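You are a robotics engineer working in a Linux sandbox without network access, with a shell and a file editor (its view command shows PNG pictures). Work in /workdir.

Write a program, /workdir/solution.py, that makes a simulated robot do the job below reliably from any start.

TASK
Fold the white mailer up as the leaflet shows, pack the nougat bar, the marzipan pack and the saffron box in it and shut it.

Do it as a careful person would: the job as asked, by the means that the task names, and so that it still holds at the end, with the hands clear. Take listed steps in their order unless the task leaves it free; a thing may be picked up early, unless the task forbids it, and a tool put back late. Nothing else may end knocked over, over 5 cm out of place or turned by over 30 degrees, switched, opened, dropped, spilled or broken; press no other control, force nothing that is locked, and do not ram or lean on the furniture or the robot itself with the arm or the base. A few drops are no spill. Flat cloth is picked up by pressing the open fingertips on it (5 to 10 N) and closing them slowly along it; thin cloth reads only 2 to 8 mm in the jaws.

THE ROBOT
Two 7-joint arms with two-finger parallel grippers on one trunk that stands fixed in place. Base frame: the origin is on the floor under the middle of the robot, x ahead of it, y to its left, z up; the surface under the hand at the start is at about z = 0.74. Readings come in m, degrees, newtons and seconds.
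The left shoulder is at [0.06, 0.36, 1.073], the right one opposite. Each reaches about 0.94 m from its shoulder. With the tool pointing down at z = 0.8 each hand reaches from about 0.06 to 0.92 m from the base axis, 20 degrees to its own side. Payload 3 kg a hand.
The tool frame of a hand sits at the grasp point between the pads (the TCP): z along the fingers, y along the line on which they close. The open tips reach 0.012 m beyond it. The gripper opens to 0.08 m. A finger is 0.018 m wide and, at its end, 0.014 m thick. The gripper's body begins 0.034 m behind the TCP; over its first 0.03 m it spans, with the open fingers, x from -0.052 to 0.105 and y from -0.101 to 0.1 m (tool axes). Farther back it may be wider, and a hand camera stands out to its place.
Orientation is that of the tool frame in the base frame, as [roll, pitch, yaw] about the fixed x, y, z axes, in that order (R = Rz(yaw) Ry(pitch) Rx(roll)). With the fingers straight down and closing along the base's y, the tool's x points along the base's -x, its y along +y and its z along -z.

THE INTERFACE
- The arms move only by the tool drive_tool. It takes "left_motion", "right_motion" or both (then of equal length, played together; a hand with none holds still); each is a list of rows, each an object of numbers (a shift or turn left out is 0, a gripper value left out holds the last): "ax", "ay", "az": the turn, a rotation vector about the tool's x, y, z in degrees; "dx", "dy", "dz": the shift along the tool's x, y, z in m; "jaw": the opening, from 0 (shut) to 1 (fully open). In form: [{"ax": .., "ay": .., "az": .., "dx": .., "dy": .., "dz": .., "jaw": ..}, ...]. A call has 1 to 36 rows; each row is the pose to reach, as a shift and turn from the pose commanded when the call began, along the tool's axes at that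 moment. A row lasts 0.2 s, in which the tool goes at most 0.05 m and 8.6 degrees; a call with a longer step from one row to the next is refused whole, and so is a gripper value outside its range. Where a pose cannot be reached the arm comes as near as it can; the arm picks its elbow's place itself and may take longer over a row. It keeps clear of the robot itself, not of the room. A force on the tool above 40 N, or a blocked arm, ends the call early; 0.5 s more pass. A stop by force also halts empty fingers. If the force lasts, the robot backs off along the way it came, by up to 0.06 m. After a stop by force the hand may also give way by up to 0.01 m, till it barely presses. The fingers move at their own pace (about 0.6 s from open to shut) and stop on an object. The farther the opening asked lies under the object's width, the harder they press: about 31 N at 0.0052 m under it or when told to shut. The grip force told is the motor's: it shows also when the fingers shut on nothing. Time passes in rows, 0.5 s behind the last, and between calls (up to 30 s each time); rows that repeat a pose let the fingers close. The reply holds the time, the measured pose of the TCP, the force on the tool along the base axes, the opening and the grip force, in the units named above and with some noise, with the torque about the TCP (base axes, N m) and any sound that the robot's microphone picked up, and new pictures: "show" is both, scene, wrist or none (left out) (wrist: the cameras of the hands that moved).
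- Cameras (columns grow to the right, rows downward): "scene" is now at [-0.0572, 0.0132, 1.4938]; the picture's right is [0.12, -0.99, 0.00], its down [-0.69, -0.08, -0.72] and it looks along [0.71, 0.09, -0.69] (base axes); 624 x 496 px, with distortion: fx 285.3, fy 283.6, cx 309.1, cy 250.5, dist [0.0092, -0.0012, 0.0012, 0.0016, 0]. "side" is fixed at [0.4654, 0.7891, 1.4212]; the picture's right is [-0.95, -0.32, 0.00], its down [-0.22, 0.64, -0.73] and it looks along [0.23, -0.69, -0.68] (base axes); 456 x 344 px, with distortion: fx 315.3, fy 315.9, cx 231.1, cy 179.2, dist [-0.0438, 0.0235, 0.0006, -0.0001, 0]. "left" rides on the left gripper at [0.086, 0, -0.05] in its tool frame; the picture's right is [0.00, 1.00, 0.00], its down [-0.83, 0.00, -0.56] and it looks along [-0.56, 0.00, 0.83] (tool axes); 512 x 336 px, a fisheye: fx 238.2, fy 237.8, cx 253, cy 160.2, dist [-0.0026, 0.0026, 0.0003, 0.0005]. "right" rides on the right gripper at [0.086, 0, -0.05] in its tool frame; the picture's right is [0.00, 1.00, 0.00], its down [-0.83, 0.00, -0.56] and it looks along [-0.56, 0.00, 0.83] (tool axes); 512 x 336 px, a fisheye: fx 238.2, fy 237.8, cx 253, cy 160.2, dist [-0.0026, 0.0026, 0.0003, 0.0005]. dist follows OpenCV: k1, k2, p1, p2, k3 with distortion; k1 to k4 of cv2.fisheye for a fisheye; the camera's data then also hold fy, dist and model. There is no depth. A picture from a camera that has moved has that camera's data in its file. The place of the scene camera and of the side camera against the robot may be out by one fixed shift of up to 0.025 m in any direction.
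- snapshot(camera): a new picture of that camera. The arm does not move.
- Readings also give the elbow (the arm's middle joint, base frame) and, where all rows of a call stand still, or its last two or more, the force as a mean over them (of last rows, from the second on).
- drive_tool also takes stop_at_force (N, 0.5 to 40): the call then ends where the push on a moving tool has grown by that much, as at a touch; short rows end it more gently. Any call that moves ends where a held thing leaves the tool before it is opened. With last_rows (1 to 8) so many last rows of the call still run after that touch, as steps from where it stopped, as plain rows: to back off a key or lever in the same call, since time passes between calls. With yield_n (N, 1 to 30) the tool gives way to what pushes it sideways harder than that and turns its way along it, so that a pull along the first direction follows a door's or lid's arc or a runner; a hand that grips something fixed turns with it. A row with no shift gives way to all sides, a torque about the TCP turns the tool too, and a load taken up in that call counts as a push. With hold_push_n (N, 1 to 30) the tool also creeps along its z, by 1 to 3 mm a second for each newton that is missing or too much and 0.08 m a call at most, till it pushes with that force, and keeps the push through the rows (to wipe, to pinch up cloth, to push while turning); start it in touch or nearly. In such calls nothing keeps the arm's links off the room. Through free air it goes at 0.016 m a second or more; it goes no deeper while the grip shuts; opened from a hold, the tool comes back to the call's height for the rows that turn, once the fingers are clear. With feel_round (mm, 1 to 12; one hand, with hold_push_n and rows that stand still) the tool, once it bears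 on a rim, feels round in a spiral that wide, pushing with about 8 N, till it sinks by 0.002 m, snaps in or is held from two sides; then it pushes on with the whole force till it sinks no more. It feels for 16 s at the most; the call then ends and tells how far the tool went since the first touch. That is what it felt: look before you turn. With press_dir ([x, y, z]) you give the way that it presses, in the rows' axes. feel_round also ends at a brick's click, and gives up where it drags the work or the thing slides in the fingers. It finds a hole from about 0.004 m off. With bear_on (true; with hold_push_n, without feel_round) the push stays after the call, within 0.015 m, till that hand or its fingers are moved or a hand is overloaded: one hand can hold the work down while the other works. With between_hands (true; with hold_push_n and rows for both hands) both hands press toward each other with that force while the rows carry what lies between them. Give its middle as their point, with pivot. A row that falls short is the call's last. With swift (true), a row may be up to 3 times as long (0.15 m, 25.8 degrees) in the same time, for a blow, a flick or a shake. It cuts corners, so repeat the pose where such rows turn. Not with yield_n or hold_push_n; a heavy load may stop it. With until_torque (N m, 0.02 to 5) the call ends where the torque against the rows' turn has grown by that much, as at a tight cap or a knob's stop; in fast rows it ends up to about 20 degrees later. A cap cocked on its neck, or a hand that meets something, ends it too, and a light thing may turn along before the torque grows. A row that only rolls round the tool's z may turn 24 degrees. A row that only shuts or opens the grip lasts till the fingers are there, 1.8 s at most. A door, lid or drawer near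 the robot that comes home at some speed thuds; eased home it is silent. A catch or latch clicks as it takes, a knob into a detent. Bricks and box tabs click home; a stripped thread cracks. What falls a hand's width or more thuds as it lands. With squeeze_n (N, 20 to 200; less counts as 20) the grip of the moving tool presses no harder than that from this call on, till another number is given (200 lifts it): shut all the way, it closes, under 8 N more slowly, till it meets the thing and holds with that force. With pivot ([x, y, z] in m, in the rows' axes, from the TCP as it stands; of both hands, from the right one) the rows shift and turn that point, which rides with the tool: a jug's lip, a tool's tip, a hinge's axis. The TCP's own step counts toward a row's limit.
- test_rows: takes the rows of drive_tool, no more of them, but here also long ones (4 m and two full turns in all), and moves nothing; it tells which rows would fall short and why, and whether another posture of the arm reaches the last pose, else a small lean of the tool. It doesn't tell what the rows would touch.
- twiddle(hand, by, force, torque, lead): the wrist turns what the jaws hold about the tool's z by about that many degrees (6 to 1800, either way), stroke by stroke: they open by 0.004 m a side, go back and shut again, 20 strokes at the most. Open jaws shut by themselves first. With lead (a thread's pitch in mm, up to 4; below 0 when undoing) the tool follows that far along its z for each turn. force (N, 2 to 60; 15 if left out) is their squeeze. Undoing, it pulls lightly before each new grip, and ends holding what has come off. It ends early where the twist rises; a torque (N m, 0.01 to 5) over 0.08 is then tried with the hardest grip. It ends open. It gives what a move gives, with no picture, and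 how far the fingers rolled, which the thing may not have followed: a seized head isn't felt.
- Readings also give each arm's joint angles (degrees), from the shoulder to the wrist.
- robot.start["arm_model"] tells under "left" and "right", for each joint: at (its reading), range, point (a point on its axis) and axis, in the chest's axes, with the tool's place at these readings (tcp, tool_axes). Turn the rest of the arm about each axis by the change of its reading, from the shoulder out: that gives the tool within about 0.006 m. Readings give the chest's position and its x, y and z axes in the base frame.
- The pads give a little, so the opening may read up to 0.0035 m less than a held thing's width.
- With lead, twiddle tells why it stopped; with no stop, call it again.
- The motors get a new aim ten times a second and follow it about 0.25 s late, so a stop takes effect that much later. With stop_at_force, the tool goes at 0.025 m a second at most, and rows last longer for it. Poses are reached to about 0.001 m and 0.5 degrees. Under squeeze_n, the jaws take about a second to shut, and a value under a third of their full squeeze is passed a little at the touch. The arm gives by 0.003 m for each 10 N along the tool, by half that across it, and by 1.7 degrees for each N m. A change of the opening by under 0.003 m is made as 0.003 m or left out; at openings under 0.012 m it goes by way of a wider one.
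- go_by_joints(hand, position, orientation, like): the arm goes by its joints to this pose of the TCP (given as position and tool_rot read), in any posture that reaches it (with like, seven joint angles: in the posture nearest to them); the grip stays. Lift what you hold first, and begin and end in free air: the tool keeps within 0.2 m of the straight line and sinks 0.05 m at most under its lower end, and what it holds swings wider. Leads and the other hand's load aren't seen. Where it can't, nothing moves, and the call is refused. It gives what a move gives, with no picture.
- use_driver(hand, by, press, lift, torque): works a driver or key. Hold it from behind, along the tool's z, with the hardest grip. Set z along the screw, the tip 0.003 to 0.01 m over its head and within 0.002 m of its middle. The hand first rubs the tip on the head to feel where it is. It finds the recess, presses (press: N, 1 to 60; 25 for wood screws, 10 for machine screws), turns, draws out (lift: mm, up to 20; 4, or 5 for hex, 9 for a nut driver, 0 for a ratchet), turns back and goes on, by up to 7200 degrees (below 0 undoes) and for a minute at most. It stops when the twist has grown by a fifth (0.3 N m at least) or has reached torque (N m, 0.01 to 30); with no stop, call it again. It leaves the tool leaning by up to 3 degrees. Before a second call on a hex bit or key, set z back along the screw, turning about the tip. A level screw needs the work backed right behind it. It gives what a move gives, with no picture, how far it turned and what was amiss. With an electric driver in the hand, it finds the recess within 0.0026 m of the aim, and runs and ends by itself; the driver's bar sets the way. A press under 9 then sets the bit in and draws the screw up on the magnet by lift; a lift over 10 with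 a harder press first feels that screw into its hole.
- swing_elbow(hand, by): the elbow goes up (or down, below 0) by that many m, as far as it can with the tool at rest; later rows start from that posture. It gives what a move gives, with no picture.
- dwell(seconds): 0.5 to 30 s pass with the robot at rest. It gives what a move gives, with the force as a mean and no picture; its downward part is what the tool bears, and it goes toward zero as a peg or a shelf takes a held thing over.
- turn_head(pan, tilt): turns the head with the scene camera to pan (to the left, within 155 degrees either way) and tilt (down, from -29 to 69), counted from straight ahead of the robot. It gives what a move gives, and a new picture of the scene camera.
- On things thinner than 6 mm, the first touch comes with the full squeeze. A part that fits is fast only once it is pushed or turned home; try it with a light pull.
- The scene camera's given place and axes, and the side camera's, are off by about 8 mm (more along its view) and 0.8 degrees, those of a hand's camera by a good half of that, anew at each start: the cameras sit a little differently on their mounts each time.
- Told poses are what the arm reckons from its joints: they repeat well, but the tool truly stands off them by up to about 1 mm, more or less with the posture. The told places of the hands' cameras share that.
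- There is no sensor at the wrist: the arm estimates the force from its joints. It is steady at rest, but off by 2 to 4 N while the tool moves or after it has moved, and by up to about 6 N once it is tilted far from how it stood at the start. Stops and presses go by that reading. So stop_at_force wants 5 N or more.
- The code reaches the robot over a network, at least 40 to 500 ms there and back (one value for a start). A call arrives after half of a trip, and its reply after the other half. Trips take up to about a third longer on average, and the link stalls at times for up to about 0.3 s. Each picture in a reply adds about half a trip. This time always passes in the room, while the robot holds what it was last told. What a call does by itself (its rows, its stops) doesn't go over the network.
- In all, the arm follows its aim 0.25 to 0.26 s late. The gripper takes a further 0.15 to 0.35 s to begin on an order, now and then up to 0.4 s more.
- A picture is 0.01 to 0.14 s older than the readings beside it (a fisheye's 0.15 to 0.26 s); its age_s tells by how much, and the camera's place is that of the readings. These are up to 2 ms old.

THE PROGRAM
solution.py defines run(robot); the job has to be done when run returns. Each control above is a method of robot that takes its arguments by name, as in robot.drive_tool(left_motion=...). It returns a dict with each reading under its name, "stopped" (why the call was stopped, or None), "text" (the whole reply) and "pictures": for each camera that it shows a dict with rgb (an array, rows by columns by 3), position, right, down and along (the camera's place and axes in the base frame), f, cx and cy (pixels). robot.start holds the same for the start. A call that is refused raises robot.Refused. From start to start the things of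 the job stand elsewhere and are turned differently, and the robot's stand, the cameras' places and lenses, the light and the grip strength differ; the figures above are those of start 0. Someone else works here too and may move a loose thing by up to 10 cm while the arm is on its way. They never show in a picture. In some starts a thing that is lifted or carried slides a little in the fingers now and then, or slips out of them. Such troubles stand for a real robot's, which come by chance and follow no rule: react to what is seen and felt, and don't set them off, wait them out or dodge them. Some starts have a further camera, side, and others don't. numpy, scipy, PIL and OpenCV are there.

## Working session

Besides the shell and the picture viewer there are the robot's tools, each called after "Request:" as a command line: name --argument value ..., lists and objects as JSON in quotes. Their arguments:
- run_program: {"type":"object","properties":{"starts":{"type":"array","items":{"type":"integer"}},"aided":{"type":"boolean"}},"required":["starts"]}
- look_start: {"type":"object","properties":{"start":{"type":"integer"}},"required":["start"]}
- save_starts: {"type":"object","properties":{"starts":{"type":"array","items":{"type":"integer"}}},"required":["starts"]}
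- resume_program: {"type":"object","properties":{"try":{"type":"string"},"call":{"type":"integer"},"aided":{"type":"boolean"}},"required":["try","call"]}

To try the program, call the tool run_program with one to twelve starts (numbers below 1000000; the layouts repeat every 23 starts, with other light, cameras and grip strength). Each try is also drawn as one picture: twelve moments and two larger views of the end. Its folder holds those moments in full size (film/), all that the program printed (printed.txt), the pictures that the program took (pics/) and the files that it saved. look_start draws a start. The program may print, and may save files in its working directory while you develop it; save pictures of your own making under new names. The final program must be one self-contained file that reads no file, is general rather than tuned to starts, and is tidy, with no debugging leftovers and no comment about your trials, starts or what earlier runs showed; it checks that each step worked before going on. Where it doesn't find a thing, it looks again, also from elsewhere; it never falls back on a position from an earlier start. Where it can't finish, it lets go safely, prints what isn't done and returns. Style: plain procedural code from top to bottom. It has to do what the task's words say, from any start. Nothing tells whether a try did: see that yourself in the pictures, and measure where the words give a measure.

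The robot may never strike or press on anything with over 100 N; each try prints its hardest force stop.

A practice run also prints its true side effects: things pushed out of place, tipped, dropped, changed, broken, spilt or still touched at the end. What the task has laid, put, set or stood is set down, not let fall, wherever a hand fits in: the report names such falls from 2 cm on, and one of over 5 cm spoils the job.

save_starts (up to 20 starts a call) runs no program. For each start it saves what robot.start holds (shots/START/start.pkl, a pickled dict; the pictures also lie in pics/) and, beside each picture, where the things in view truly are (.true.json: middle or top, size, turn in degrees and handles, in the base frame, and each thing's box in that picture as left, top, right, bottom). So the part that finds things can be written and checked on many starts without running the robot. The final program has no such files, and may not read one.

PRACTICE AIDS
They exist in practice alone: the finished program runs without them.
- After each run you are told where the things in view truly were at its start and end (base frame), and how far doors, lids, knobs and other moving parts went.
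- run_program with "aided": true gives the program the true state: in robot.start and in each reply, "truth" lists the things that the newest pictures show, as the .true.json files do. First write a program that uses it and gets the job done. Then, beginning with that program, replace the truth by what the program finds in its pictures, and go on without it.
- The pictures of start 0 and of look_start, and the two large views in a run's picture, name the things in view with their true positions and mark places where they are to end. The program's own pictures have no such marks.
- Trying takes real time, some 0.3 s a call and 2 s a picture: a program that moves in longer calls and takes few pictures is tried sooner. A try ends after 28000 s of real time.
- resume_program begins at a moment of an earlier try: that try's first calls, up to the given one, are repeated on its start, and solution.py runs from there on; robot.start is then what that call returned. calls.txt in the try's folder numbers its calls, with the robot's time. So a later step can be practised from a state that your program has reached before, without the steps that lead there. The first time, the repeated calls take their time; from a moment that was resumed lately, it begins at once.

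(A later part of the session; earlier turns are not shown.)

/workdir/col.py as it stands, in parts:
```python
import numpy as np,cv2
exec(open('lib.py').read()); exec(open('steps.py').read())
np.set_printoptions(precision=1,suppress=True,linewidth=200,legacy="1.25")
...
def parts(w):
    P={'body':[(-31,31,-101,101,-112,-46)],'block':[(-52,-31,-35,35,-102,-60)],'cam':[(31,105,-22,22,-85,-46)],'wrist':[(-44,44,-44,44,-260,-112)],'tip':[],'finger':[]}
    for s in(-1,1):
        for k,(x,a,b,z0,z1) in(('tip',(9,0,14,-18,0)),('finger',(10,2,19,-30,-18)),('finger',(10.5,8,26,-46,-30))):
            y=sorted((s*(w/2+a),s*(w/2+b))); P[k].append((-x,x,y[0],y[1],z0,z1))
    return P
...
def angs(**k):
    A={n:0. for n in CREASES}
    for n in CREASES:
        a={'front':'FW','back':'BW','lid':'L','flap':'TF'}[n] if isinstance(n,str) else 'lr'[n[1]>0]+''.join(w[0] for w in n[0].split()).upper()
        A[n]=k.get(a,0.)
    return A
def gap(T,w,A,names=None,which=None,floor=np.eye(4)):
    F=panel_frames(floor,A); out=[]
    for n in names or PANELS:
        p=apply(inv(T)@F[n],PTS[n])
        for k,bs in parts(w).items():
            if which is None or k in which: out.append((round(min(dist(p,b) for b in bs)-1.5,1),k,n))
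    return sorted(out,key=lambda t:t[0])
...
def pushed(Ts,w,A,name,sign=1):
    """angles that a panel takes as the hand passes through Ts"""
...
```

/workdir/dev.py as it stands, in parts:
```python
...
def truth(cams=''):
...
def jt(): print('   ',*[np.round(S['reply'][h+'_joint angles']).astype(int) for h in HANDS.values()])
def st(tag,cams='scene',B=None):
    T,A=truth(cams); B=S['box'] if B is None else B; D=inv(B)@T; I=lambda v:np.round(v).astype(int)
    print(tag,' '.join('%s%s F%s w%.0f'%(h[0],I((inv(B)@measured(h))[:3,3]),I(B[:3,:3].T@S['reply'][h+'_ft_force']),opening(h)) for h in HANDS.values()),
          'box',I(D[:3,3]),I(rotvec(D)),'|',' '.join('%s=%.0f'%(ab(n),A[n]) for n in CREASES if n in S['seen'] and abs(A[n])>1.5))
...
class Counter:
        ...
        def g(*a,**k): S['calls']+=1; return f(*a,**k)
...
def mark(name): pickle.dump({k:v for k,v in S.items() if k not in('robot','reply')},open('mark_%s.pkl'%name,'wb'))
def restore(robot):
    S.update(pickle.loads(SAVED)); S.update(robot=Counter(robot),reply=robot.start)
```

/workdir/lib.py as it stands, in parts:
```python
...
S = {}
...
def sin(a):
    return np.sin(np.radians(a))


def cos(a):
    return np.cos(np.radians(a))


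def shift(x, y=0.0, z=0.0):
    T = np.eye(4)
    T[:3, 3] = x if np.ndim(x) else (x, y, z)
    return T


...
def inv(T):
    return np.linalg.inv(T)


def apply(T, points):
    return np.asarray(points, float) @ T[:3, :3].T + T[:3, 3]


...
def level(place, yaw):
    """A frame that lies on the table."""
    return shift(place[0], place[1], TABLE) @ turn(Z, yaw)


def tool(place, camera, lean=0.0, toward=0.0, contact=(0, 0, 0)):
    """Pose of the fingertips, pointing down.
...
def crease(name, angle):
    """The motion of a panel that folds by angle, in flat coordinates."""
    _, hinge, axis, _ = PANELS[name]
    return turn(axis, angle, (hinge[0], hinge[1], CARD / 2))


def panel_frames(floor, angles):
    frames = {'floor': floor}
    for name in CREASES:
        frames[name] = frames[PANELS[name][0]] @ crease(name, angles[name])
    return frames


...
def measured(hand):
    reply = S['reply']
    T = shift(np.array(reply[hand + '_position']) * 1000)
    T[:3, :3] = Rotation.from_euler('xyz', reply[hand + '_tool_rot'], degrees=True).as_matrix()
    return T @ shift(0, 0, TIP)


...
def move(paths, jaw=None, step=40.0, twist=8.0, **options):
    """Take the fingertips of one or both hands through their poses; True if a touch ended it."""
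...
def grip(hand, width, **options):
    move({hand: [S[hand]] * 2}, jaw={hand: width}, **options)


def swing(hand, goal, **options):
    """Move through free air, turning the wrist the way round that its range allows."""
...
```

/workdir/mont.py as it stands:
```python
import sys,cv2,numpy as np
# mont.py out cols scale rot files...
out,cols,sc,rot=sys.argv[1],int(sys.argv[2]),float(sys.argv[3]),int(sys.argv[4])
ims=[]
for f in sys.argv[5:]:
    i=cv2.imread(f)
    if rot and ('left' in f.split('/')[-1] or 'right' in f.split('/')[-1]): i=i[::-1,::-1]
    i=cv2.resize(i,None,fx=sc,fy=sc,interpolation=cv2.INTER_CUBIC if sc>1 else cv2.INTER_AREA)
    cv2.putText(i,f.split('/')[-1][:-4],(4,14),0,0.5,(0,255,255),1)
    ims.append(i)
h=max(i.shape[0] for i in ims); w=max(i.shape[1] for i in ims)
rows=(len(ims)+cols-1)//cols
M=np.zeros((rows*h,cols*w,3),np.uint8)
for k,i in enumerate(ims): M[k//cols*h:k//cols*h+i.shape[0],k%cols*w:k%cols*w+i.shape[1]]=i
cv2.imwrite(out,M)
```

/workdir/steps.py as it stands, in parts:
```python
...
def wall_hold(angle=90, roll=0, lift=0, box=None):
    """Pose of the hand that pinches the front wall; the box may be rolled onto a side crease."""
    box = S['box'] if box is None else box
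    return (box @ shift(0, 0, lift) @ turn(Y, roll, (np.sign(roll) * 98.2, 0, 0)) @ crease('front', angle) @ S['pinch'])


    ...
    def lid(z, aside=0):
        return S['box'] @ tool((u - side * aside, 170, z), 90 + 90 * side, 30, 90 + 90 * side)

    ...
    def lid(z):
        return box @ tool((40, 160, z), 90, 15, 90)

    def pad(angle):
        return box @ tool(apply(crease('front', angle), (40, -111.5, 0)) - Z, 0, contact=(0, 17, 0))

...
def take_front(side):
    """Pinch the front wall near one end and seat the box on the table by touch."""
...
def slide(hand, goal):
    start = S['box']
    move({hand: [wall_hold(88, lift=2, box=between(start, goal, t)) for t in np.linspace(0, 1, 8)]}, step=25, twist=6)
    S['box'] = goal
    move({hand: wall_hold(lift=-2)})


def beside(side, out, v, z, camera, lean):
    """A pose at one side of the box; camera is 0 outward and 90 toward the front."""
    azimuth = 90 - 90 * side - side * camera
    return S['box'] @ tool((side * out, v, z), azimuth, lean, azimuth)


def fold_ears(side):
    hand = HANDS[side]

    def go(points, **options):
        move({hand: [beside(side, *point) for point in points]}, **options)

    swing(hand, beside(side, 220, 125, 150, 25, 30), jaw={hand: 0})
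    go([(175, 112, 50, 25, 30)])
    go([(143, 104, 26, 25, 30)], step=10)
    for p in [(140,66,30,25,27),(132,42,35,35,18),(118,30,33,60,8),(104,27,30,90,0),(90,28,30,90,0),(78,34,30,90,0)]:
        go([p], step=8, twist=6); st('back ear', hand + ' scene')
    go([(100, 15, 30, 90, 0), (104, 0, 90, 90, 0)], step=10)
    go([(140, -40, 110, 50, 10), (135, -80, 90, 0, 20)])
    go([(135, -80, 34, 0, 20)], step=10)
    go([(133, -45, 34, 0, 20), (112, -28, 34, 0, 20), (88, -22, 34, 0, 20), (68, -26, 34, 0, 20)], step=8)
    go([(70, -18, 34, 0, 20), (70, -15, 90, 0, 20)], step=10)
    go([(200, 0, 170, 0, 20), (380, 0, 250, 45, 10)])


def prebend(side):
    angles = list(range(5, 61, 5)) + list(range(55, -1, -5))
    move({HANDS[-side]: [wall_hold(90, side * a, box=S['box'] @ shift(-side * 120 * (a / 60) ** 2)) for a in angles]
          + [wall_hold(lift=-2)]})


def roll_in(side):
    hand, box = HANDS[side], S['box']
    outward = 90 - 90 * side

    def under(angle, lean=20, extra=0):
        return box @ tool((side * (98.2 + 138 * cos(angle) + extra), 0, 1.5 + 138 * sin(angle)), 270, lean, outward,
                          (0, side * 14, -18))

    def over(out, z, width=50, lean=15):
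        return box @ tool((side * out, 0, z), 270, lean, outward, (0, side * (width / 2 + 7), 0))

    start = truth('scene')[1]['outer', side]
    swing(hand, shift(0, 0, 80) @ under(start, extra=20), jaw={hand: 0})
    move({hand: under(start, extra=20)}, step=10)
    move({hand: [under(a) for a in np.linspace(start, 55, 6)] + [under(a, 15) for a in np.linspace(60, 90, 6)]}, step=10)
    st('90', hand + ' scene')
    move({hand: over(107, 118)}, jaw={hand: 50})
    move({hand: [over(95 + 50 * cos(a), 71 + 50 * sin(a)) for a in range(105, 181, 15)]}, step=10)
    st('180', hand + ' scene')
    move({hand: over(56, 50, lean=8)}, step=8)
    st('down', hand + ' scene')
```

Request:
resume_program --try "048_start2" --call 62 --aided true

```text
start 2: the program ran to its end; ended at 159 s after 51 calls; force stops 0; side effects: parcel front is still touched; parcel left inner is still touched; picture: runs/050_start2/film.png
truly, at the start (base frame, m): white mailer middle [0.589, 0.194, 0.741], turned -89.0 degrees; nougat bar middle [0.673, -0.262, 0.754], turned -85.0 degrees; white mailer inside top [0.593, 0.194, 0.743], turned -89.0 degrees; marzipan pack middle [0.588, -0.269, 0.755], turned -85.0 degrees; saffron box middle [0.503, -0.277, 0.754], turned -85.0 degrees; goods tray middle [0.588, -0.269, 0.746], turned -85.0 degrees; white mailer front wall middle [0.5, 0.192, 0.741], turned to 0.0 degrees (shut 90.0, open 0.0); white mailer right outer wall middle [0.592, 0.062, 0.741], turned to -0.0 degrees (shut 90.0, open 0.0); white mailer right front ear middle [0.503, 0.072, 0.741], turned to -0.0 degrees (shut 90.0, open 0.0); white mailer back wall middle [0.68, 0.196, 0.741], turned to -0.0 degrees (shut 90.0, open 0.0); white mailer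 right wall top middle [0.593, 0.026, 0.741], turned to 0.0 degrees (shut 90.0, open 0.0); white mailer right back ear middle [0.681, 0.076, 0.741], turned to 0.0 degrees (shut 90.0, open 0.0); white mailer left outer wall middle [0.587, 0.326, 0.741], turned to -0.0 degrees (shut 90.0, open 0.0); white mailer left front ear middle [0.498, 0.313, 0.741], turned to -0.0 degrees (shut 90.0, open 0.0); white mailer right inner wall middle [0.594, -0.011, 0.741], turned to 0.0 degrees (shut 90.0, open 0.0); white mailer left back ear middle [0.676, 0.316, 0.741], turned to 0.0 degrees (shut 90.0, open 0.0)
truly, at the end (base frame, m): white mailer middle [0.541, 0.13, 0.741], turned -90.0 degrees; nougat bar middle [0.673, -0.262, 0.754], turned -85.0 degrees; white mailer inside top [0.545, 0.13, 0.743], turned -90.0 degrees; marzipan pack middle [0.588, -0.269, 0.755], turned -85.0 degrees; saffron box middle [0.503, -0.277, 0.754], turned -85.0 degrees; white mailer left wall top middle [0.541, 0.229, 0.812], turned to 10.4 degrees (shut 90.0, open 0.0); white mailer left inner wall middle [0.541, 0.197, 0.806], turned to 96.4 degrees (shut 90.0, open 0.0); white mailer left outer wall middle [0.541, 0.229, 0.775], turned to 89.0 degrees (shut 90.0, open 0.0); white mailer left front ear middle [0.509, 0.226, 0.774], turned to 89.4 degrees (shut 90.0, open 0.0); white mailer right front ear middle [0.483, 0.01, 0.774], turned to -0.9 degrees (shut 90.0, open 0.0); white mailer left back ear middle [0.6, 0.226, 0.782], turned to 88.8 degrees (shut 90.0, open 0.0); white mailer front wall middle [0.484, 0.131, 0.775], turned to 89.3 degrees (shut 90.0, open 0.0); white mailer right outer wall middle [0.541, -0.002, 0.742], turned to 0.7 degrees (shut 90.0, open 0.0);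 white mailer back wall middle [0.62, 0.13, 0.767], turned to 48.8 degrees (shut 90.0, open 0.0); white mailer right wall top middle [0.54, -0.038, 0.742], turned to 1.3 degrees (shut 90.0, open 0.0); white mailer right back ear middle [0.618, 0.01, 0.766], turned to 0.7 degrees (shut 90.0, open 0.0)
truly, parts that move: white mailer front wall turns from 90 (shut) to 0 (open) degrees: 0 at the start, 0 to 90.7 on the way, 89.3 at the end; white mailer right outer wall turns from 90 (shut) to 0 (open) degrees: -0 at the start, -0 to 2.4 on the way, 0.7 at the end; white mailer right front ear turns from 90 (shut) to 0 (open) degrees: -0 at the start, -0.9 to -0 on the way, -0.9 at the end; white mailer back wall turns from 90 (shut) to 0 (open) degrees: -0 at the start, -0 to 92.6 on the way, 48.8 at the end; white mailer right wall top turns from 90 (shut) to 0 (open) degrees: 0 at the start, 0 to 1.3 on the way, 1.3 at the end; white mailer right back ear turns from 90 (shut) to 0 (open) degrees: 0 at the start, 0 to 0.7 on the way, 0.7 at the end; white mailer left outer wall turns from 90 (shut) to 0 (open) degrees: -0 at the start, -0 to 90.4 on the way, 89 at the end; white mailer left front ear turns from 90 (shut) to 0 (open) degrees: -0 at the start, -1 to 163.1 on the way, 89.4 at the end
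    [-28  10   1 152  86  71 -91] [   2   57   37   85  -23   58 -118]
slid l[-235  -72  137] F[0 2 0] w0 r[ 69 -56  43] F[ 0 -2  5] w3 box [0 0 0] [0 0 0] | FW=90 BW=52
back ear l[-143   69   38] F[-7  4 14] w0 r[ 69 -56  43] F[ 1 -2  4] w3 box [ 0 -1  0] [0 0 0] | FW=90 lBE=14
back ear l[-133   43   38] F[-6  0  7] w0 r[ 70 -56  43] F[ 3 -3  6] w3 box [2 1 0] [ 0  0 -1] | FW=91 lBE=44
back ear l[-118   30   37] F[-5 -5  8] w0 r[ 69 -55  43] F[1 1 3] w3 box [4 6 0] [ 0  0 -3] | FW=89 lBE=74
back ear l[-102   26   38] F[ -5 -11  20] w0 r[ 68 -54  43] F[0 3 2] w4 box [ 6 11  0] [ 0  0 -6] | FW=88 BW=92 lBE=91
back ear l[-92  29  38] F[-9 -7 19] w0 r[ 70 -55  43] F[3 2 2] w4 box [ 9 12  0] [ 0  0 -7] | FW=88 BW=92 lBE=100
back ear l[-79  34  38] F[ -8 -10  20] w0 r[ 70 -55  43] F[2 4 2] w5 box [11 14  0] [ 0  0 -9] | FW=89 BW=93 lBE=114
ears l[-381   -1  250] F[ 1 -1 -2] w0 r[ 69 -56  42] F[-1  1  3] w3 box [0 0 0] [0 0 0] | FW=90 BW=51 lFE=83 lBE=64
    [ 15  -6 -35 137   8  44 -70] [ 16  36  25 123  -8  15 -46]
prebent l[-380   -1  250] F[-1  2 -2] w0 r[ 68 -56  44] F[ 1 -2  7] w3 box [-4  0  4] [0 2 0] | FW=90 BW=49 lFE=82 lBE=64 lO=19 rO=2
90 l[-107    0  118] F[-2  0 -2] w0 r[ 68 -56  43] F[0 1 5] w3 box [-2  1  2] [0 1 0] | FW=90 lFE=89 lBE=88 lO=87 lT=7 lI=6
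180 l[-76   0  65] F[-4 -1  6] w50 r[ 69 -56  43] F[1 1 4] w3 box [0 1 0] [0 0 0] | FW=90 BW=49 lFE=90 lBE=92 lO=90 lT=26 lI=70
down l[-82   1  60] F[  5 -11  32] w52 r[ 69 -56  43] F[0 3 2] w3 box [0 1 0] [0 0 0] | FW=89 BW=49 lFE=89 lBE=89 lO=89 lT=11 lI=96
    [ 39  22 -20 136  42  25 -18] [ 17  36  25 123  -8  15 -46]
```

```bash
cd /workdir && python mont.py m.png 3 1.0 0 $(ls runs/050_start2/pics/*left.png | head -6)
```

```text
(no output)
```

View /workdir/m.png

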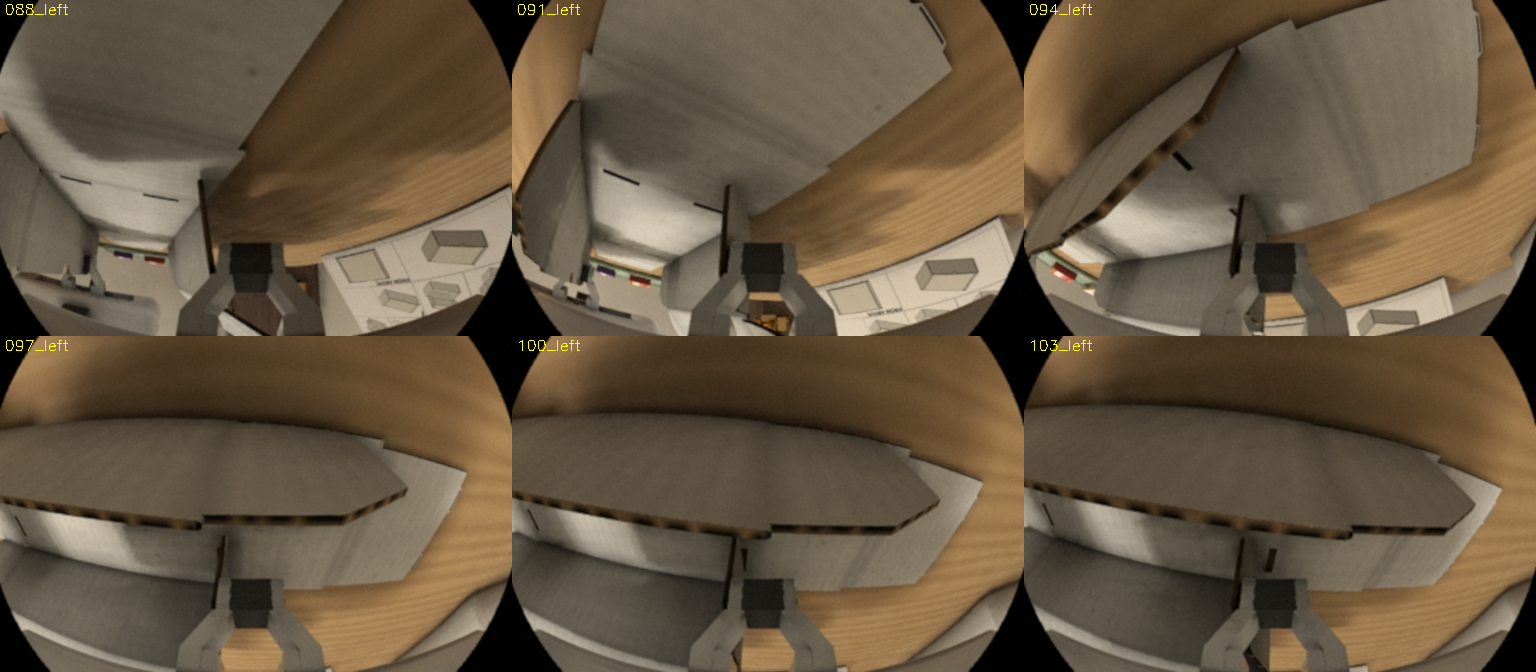

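```bash
cd /workdir
sed -i "s/('finger',(10,2,19,-30,-18)),('finger',(10.5,8,26,-46,-30))/('finger',(10,2,16,-25,-18)),('finger',(10.5,8,28,-46,-25))/" col.py && cat > k.py <<'E'
exec(open('col.py').read())
S['box']=np.eye(4); E=('back ear',-1); w=80
def K(o,v,z,c,lean=0): return tool((-o,v,z),180+c,lean,180,(0,w/2,0))
path=[(175,108,90,45),(175,108,27,45),(136,104,27,45),(134,68,27,45),(124,42,27,55),(108,28,27,75),(92,26,27,90),(76,31,27,90)]
Ts=[K(*p) for p in path]
for b in(44,52,62,72,82):
    A=angs(FW=90,BW=b,L=-38); a=pushed(Ts,w,A,E); print(b,a)
    print('   ',[[g for g in gap(T,w,{**A,E:x}) if g[2]!=E or g[1] not in('tip','finger')][0] for T,x in zip(Ts[1:],a)])
E
python k.py
```

```text
44 [  0.   0.  36.  60.  99. 108. 124.]
    [(22.7, 'tip', 'back'), (11.4, 'finger', ('wing', -1)), (3.9, 'body', 'front'), (3.0, 'body', 'front'), (-0.0, 'body', ('back ear', -1)), (0.0, 'body', ('back ear', -1)), (3.0, 'cam', 'front')]
52 [  0.   0.  31.  56. 105. 105. 125.]
    [(15.4, 'body', ('wing', -1)), (2.3, 'body', ('wing', -1)), (3.9, 'body', 'front'), (3.0, 'body', 'front'), (-0.0, 'body', ('back ear', -1)), (-0.0, 'body', ('back ear', -1)), (3.0, 'cam', 'front')]
62 [  0.   0.  23.  51.  76.  98. 128.]
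    [(1.5, 'block', ('wing', -1)), (-12.7, 'body', ('wing', -1)), (1.9, 'body', ('wing', -1)), (3.0, 'body', 'front'), (1.3, 'body', ('back ear', -1)), (1.1, 'body', ('back ear', -1)), (3.0, 'cam', 'front')]
72 [  0.   0.  13.  47.  74.  99. 129.]
    [(-11.9, 'block', ('wing', -1)), (-25.0, 'body', ('wing', -1)), (-7.6, 'body', ('wing', -1)), (3.0, 'body', 'front'), (1.2, 'body', ('back ear', -1)), (1.0, 'body', ('back ear', -1)), (2.8, 'body', ('back ear', -1))]
82 [  0.   0.   4.  41.  72. 100. 136.]
    [(-16.9, 'body', ('wing', -1)), (-32.0, 'body', ('wing', -1)), (-17.6, 'body', ('wing', -1)), (-0.8, 'body', ('wing', -1)), (3.0, 'cam', 'front'), (3.0, 'cam', 'front'), (1.0, 'block', 'lid')]
```

```bash
cd /workdir && sed -i 's/^path=.*/path=[(175,108,90,45,18),(175,108,29,45,18),(136,104,29,45,18),(134,68,30,45,15),(124,42,32,55,8),(108,28,32,75,3),(92,26,32,90),(75,32,32,90)]/' k.py && python k.py && python - <<'E'
s=open('steps.py').read()
a=s.index("    swing(hand, beside(side, 220"); b=s.index("    go([(140, -40")
s=s[:a]+'''    def pad(out, v, z, camera, lean=0):
        outward = 90 - 90 * side
        return S['box'] @ tool((side * out, v, z), outward - side * camera, lean, outward, (0, -side * 40, 0))

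    swing(hand, pad(185, 108, 130, 45, 18), jaw={hand: 80})
    move({hand: pad(175, 108, 45, 45, 18)})
    move({hand: [pad(175, 108, 29, 45, 18), pad(136, 104, 29, 45, 18)]}, step=10)
    for p in [(134,68,30,45,15),(124,42,32,55,8),(108,28,32,75,3),(92,26,32,90),(75,32,32,90)]:
        move({hand: pad(*p)}, step=8, twist=6); st('back ear', hand + ' scene')
    move({hand: [pad(120, 20, 32, 90), pad(125, 10, 90, 90)]}, step=12)
    grip(hand, 0)
'''+s[b:]
s=s[:s.index('def roll_in')]+'''def park(hand):
    side = 1 if hand == 'right' else -1
    move({hand: shift(0, 0, 60) @ S[hand]})
    swing(hand, tool((480, S['box'][1, 3] - side * 400, 1010), 180 - side * 45))


def release(hand):
    grip(hand, 30)
    move({hand: S[hand] @ shift(0, 0, -50)})
'''
open('steps.py','w').write(s)
E
cat > t.py <<'E'
def run(robot):
    restore(robot)
    slide('right',level((530,110),-65)); st('slid','right scene'); mark('slid')
    fold_ears(-1); st('ears','left scene'); jt(); park('left'); mark('ears')
    prebend(-1); st('prebent','left scene right'); mark('prebent')
    release('right'); park('right'); st('free'); take_front(-1); move({'left':wall_hold(lift=-2)}); st('taken','left scene'); jt(); mark('taken')
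    fold_ears(1); st('ears','right scene'); jt(); park('right'); mark('ears2')
    prebend(1); st('prebent','left scene right'); mark('prebent2')
E
./mk t.py 048 back
```

```text
44 [  0.   0.  34.  59.  78.  97. 122.]
    [(37.2, 'tip', 'back'), (16.4, 'finger', ('wing', -1)), (17.5, 'body', ('back ear', -1)), (9.1, 'body', ('back ear', -1)), (4.1, 'body', ('back ear', -1)), (3.3, 'body', ('back ear', -1)), (8.0, 'cam', 'front')]
52 [  0.   0.  27.  55.  77.  97. 125.]
    [(29.2, 'body', ('wing', -1)), (6.1, 'body', ('wing', -1)), (18.4, 'body', ('back ear', -1)), (9.9, 'body', ('back ear', -1)), (4.8, 'body', ('back ear', -1)), (4.1, 'body', ('back ear', -1)), (8.0, 'cam', 'front')]
62 [  0.   0.  20.  50.  76.  97. 126.]
    [(14.9, 'block', ('wing', -1)), (-7.2, 'body', ('wing', -1)), (11.0, 'body', ('wing', -1)), (10.7, 'body', ('back ear', -1)), (6.6, 'body', ('back ear', -1)), (6.0, 'body', ('back ear', -1)), (8.0, 'cam', 'front')]
72 [  0.   0.  11.  46.  74.  98. 131.]
    [(-0.8, 'block', ('wing', -1)), (-16.0, 'body', ('wing', -1)), (1.4, 'body', ('wing', -1)), (10.0, 'body', ('back ear', -1)), (6.6, 'body', ('back ear', -1)), (6.0, 'body', ('back ear', -1)), (8.0, 'cam', 'front')]
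82 [  0.   0.   3.  40.  72.  99. 138.]
    [(-11.4, 'block', ('wing', -1)), (-25.3, 'body', ('wing', -1)), (-7.5, 'body', ('wing', -1)), (3.2, 'body', ('wing', -1)), (8.7, 'cam', 'front'), (7.4, 'block', 'lid'), (3.6, 'block', 'lid')]
048_start2 call 62
```

Request:
resume_program --try "048_start2" --call 62 --aided true

```text
start 2: the program crashed; ended at 164 s after 49 calls; force stops 0; side effects: none; picture: runs/051_start2/film.png
truly, at the start (base frame, m): white mailer middle [0.589, 0.194, 0.741], turned -89.0 degrees; nougat bar middle [0.673, -0.262, 0.754], turned -85.0 degrees; white mailer inside top [0.593, 0.194, 0.743], turned -89.0 degrees; marzipan pack middle [0.588, -0.269, 0.755], turned -85.0 degrees; saffron box middle [0.503, -0.277, 0.754], turned -85.0 degrees; goods tray middle [0.588, -0.269, 0.746], turned -85.0 degrees; white mailer front wall middle [0.5, 0.192, 0.741], turned to 0.0 degrees (shut 90.0, open 0.0); white mailer right outer wall middle [0.592, 0.062, 0.741], turned to -0.0 degrees (shut 90.0, open 0.0); white mailer right front ear middle [0.503, 0.072, 0.741], turned to -0.0 degrees (shut 90.0, open 0.0); white mailer back wall middle [0.68, 0.196, 0.741], turned to -0.0 degrees (shut 90.0, open 0.0); white mailer right wall top middle [0.593, 0.026, 0.741], turned to 0.0 degrees (shut 90.0, open 0.0); white mailer right back ear middle [0.681, 0.076, 0.741], turned to 0.0 degrees (shut 90.0, open 0.0); white mailer left outer wall middle [0.587, 0.326, 0.741], turned to -0.0 degrees (shut 90.0, open 0.0); white mailer left front ear middle [0.498, 0.313, 0.741], turned to -0.0 degrees (shut 90.0, open 0.0); white mailer right inner wall middle [0.594, -0.011, 0.741], turned to 0.0 degrees (shut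 90.0, open 0.0); white mailer left back ear middle [0.676, 0.316, 0.741], turned to 0.0 degrees (shut 90.0, open 0.0)
truly, at the end (base frame, m): white mailer middle [0.524, 0.108, 0.741], turned -65.0 degrees; nougat bar middle [0.673, -0.262, 0.754], turned -85.0 degrees; white mailer inside top [0.528, 0.11, 0.743], turned -65.0 degrees; marzipan pack middle [0.588, -0.269, 0.755], turned -85.0 degrees; saffron box middle [0.503, -0.277, 0.754], turned -85.0 degrees; white mailer left front ear middle [0.44, 0.178, 0.781], turned to 80.9 degrees (shut 90.0, open 0.0); white mailer front wall middle [0.461, 0.079, 0.772], turned to 65.8 degrees (shut 90.0, open 0.0); white mailer left outer wall middle [0.469, 0.227, 0.751], turned to 15.9 degrees (shut 90.0, open 0.0); white mailer left wall top middle [0.454, 0.259, 0.761], turned to 0.9 degrees (shut 90.0, open 0.0); white mailer left back ear middle [0.534, 0.232, 0.78], turned to 60.9 degrees (shut 90.0, open 0.0); white mailer left inner wall middle [0.439, 0.29, 0.772], turned to 1.0 degrees (shut 90.0, open 0.0); white mailer back wall middle [0.596, 0.142, 0.767], turned to 48.2 degrees (shut 90.0, open 0.0); white mailer right front ear middle [0.512, -0.03, 0.771], turned to -0.9 degrees (shut 90.0, open 0.0); white mailer right outer wall middle [0.581, -0.011, 0.742], turned to 0.4 degrees (shut 90.0, open 0.0); white mailer left lid wing middle [0.617, 0.276, 0.801], turned to 0.9 degrees (shut 90.0, open 0.0); white mailer lid middle [0.665, 0.175, 0.801], turned to -38.1 degrees (shut 90.0, open 0.0)
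truly, parts that move: white mailer front wall turns from 90 (shut) to 0 (open) degrees: 0 at the start, 0 to 90.5 on the way, 65.8 at the end; white mailer right outer wall turns from 90 (shut) to 0 (open) degrees: -0 at the start, -0 to 2.2 on the way, 0.4 at the end; white mailer right front ear turns from 90 (shut) to 0 (open) degrees: -0 at the start, -0.9 to -0 on the way, -0.9 at the end; white mailer back wall turns from 90 (shut) to 0 (open) degrees: -0 at the start, -0 to 68.6 on the way, 48.2 at the end; white mailer right wall top turns from 90 (shut) to 0 (open) degrees: 0 at the start, 0 to 1.2 on the way, 1.2 at the end; white mailer right back ear turns from 90 (shut) to 0 (open) degrees: 0 at the start, 0 to 0.7 on the way, 0.7 at the end; white mailer left outer wall turns from 90 (shut) to 0 (open) degrees: -0 at the start, -0 to 17.1 on the way, 15.9 at the end; white mailer left front ear turns from 90 (shut) to 0 (open) degrees: -0 at the start, -1 to 161.6 on the way, 80.9 at the end
slid l[-258   51  137] F[-1 -1  0] w0 r[ 69 -56  43] F[0 0 3] w3 box [0 0 0] [0 0 0] | FW=90 BW=52
back ear l[-107   40   37] F[-1  5  0] w80 r[ 69 -57  43] F[ 2 -2  6] w3 box [0 0 0] [0 0 0] | FW=90 BW=64 lBE=16
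back ear l[-92  19  37] F[-1  2  0] w80 r[ 69 -57  43] F[ 2 -2  5] w3 box [ 0 -1  0] [0 0 0] | FW=90 BW=69 lBE=46
back ear l[-71  18  34] F[-2  0 -1] w80 r[ 69 -57  43] F[ 2 -1  3] w3 box [0 0 0] [0 0 0] | FW=90 BW=68 lBE=73
back ear l[-53  27  32] F[-2  0  0] w80 r[ 69 -57  43] F[ 1 -1  4] w3 box [0 0 0] [0 0 0] | FW=90 BW=64 L=-39 lBE=95
back ear l[-36  32  32] F[-3  0  1] w80 r[ 69 -57  43] F[ 2 -1  4] w3 box [1 1 0] [0 0 0] | FW=90 BW=57 L=-39 lBE=122
ears l[-381   -1  249] F[ 0  1 -1] w0 r[ 69 -57  43] F[-1 -1  3] w3 box [0 0 0] [0 0 0] | FW=90 BW=51 lFE=82 lBE=61
    [ -9 -43 -13 170  -4  45 -36] [  3  39  34 120 -13  26 -73]
prebent l[-384  123  270] F[-2  0 -1] w0 r[ 69 -56  44] F[ 0 -1  7] w3 box [-3  0  4] [0 2 0] | FW=90 BW=50 lFE=81 lBE=61 lO=17 rO=2
free l[-384  123  269] F[ 0  2 -2] w0 r[ 343 -213  270] F[1 0 0] w30 box [-1  0 21] [-22   0   0] | lFE=81 lBE=61 lO=16
Traceback (most recent call last):
  File "solution.py", line 418, in run
    release('right'); park('right'); st('free'); take_front(-1); move({'left':wall_hold(lift=-2)}); st('taken','left scene'); jt(); mark('taken')
                                                 ~~~~~~~~~~^^^^
  File "solution.py", line 331, in take_front
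    raise Trouble('no table under the box')
<run_path>.Trouble: no table under the box
```

```bash
cd /workdir
python - <<'E'
s=open('steps.py').read()
s=s.replace("""    for p in [(134,68,30,45,15),(124,42,32,55,8),(108,28,32,75,3),(92,26,32,90),(75,32,32,90)]:
        move({hand: pad(*p)}, step=8, twist=6); st('back ear', hand + ' scene')
""","""    move({hand: [pad(134, 68, 30, 45, 15), pad(124, 42, 32, 55, 8), pad(108, 28, 32, 75, 3), pad(92, 26, 32, 90),
                 pad(70, 33, 32, 90)]}, step=8, twist=6)
""")
s+='''

def hold_back():
    """Pinch the flap and push the back wall upright with the lid."""
    box = S['box']
    floor, angles = truth('left scene')
    grasp = shift(-55, 270, 1.5) @ tool((0, 0, 0), -135, 90, 135)
    flap = panel_frames(floor, angles)['flap']

    def under(out, below):
        return box @ tool(apply(inv(box) @ flap, (-55 - 0.707 * out, 270 + 0.707 * out, 0)) - below * Z, -135, 30, 135,
                          (0, 40, 0))

    def held(back, lid, push=0):
        return box @ crease('back', back) @ crease('lid', lid) @ shift(0, -push, 0) @ grasp

    swing('left', under(65, -60), jaw={'left': 80})
    move({'left': [under(65, 20), under(3, 20)]}, step=15); st('under', 'left scene')
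    move({'left': held(72, -27)}, step=10, twist=4); st('around', 'left scene')
    grip('left', 0, squeeze_n=200); st('pinched', 'left scene')
    print(np.round(inv(panel_frames(*truth('scene'))['flap']) @ measured('left'), 2)[:3, 3])
    move({'left': held(80, -28)}, step=10)
    print(move({'left': held(92, -38, 15)}, stop_at_force=6)); st('stop', 'left scene')
    grasp = inv(box @ crease('back', 92) @ crease('lid', -38)) @ S['left']
    move({'left': [held(92, a, 1) for a in range(-34, -19, 2)]}); st('steep', 'left scene')


def roll_in(hand, side):
    box = S['box']
    outward = 90 - 90 * side

    def under(angle, lean=20, extra=0):
        return box @ tool((side * (98.2 + 138 * cos(angle) + extra), 0, 1.5 + 138 * sin(angle)), 270, lean, outward,
                          (0, side * 14, -18))

    def over(out, z, width=50, lean=15):
        return box @ tool((side * out, 0, z), 270, lean, outward, (0, side * (width / 2 + 7), 0))

    start = truth('scene')[1]['outer', side]
    swing(hand, shift(0, 0, 80) @ under(start, extra=20), jaw={hand: 0})
    move({hand: under(start, extra=20)}, step=10)
    move({hand: [under(a) for a in np.linspace(start, 55, 6)] + [under(a, 15) for a in np.linspace(60, 90, 6)]}, step=10)
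    st('90', hand + ' scene')
    move({hand: over(107, 118)}, jaw={hand: 50})
    move({hand: [over(95 + 50 * cos(a), 71 + 50 * sin(a)) for a in range(105, 181, 15)]}, step=10)
    st('180', hand + ' scene')
    move({hand: over(56, 50, lean=8)}, step=8)
    st('down', hand + ' scene')
'''
open('steps.py','w').write(s)
E
cat > t.py <<'E'
def run(robot):
    restore(robot)
    slide('right',level((550,60),-35)); st('slid','right scene'); mark('slid')
    hold_back(); jt(); mark('held')
    release('right'); st('free','right scene'); mark('free')
    roll_in('right',-1); jt(); mark('rolled')
E
./mk t.py 051 prebent
```

```text
051_start2 call 99
```

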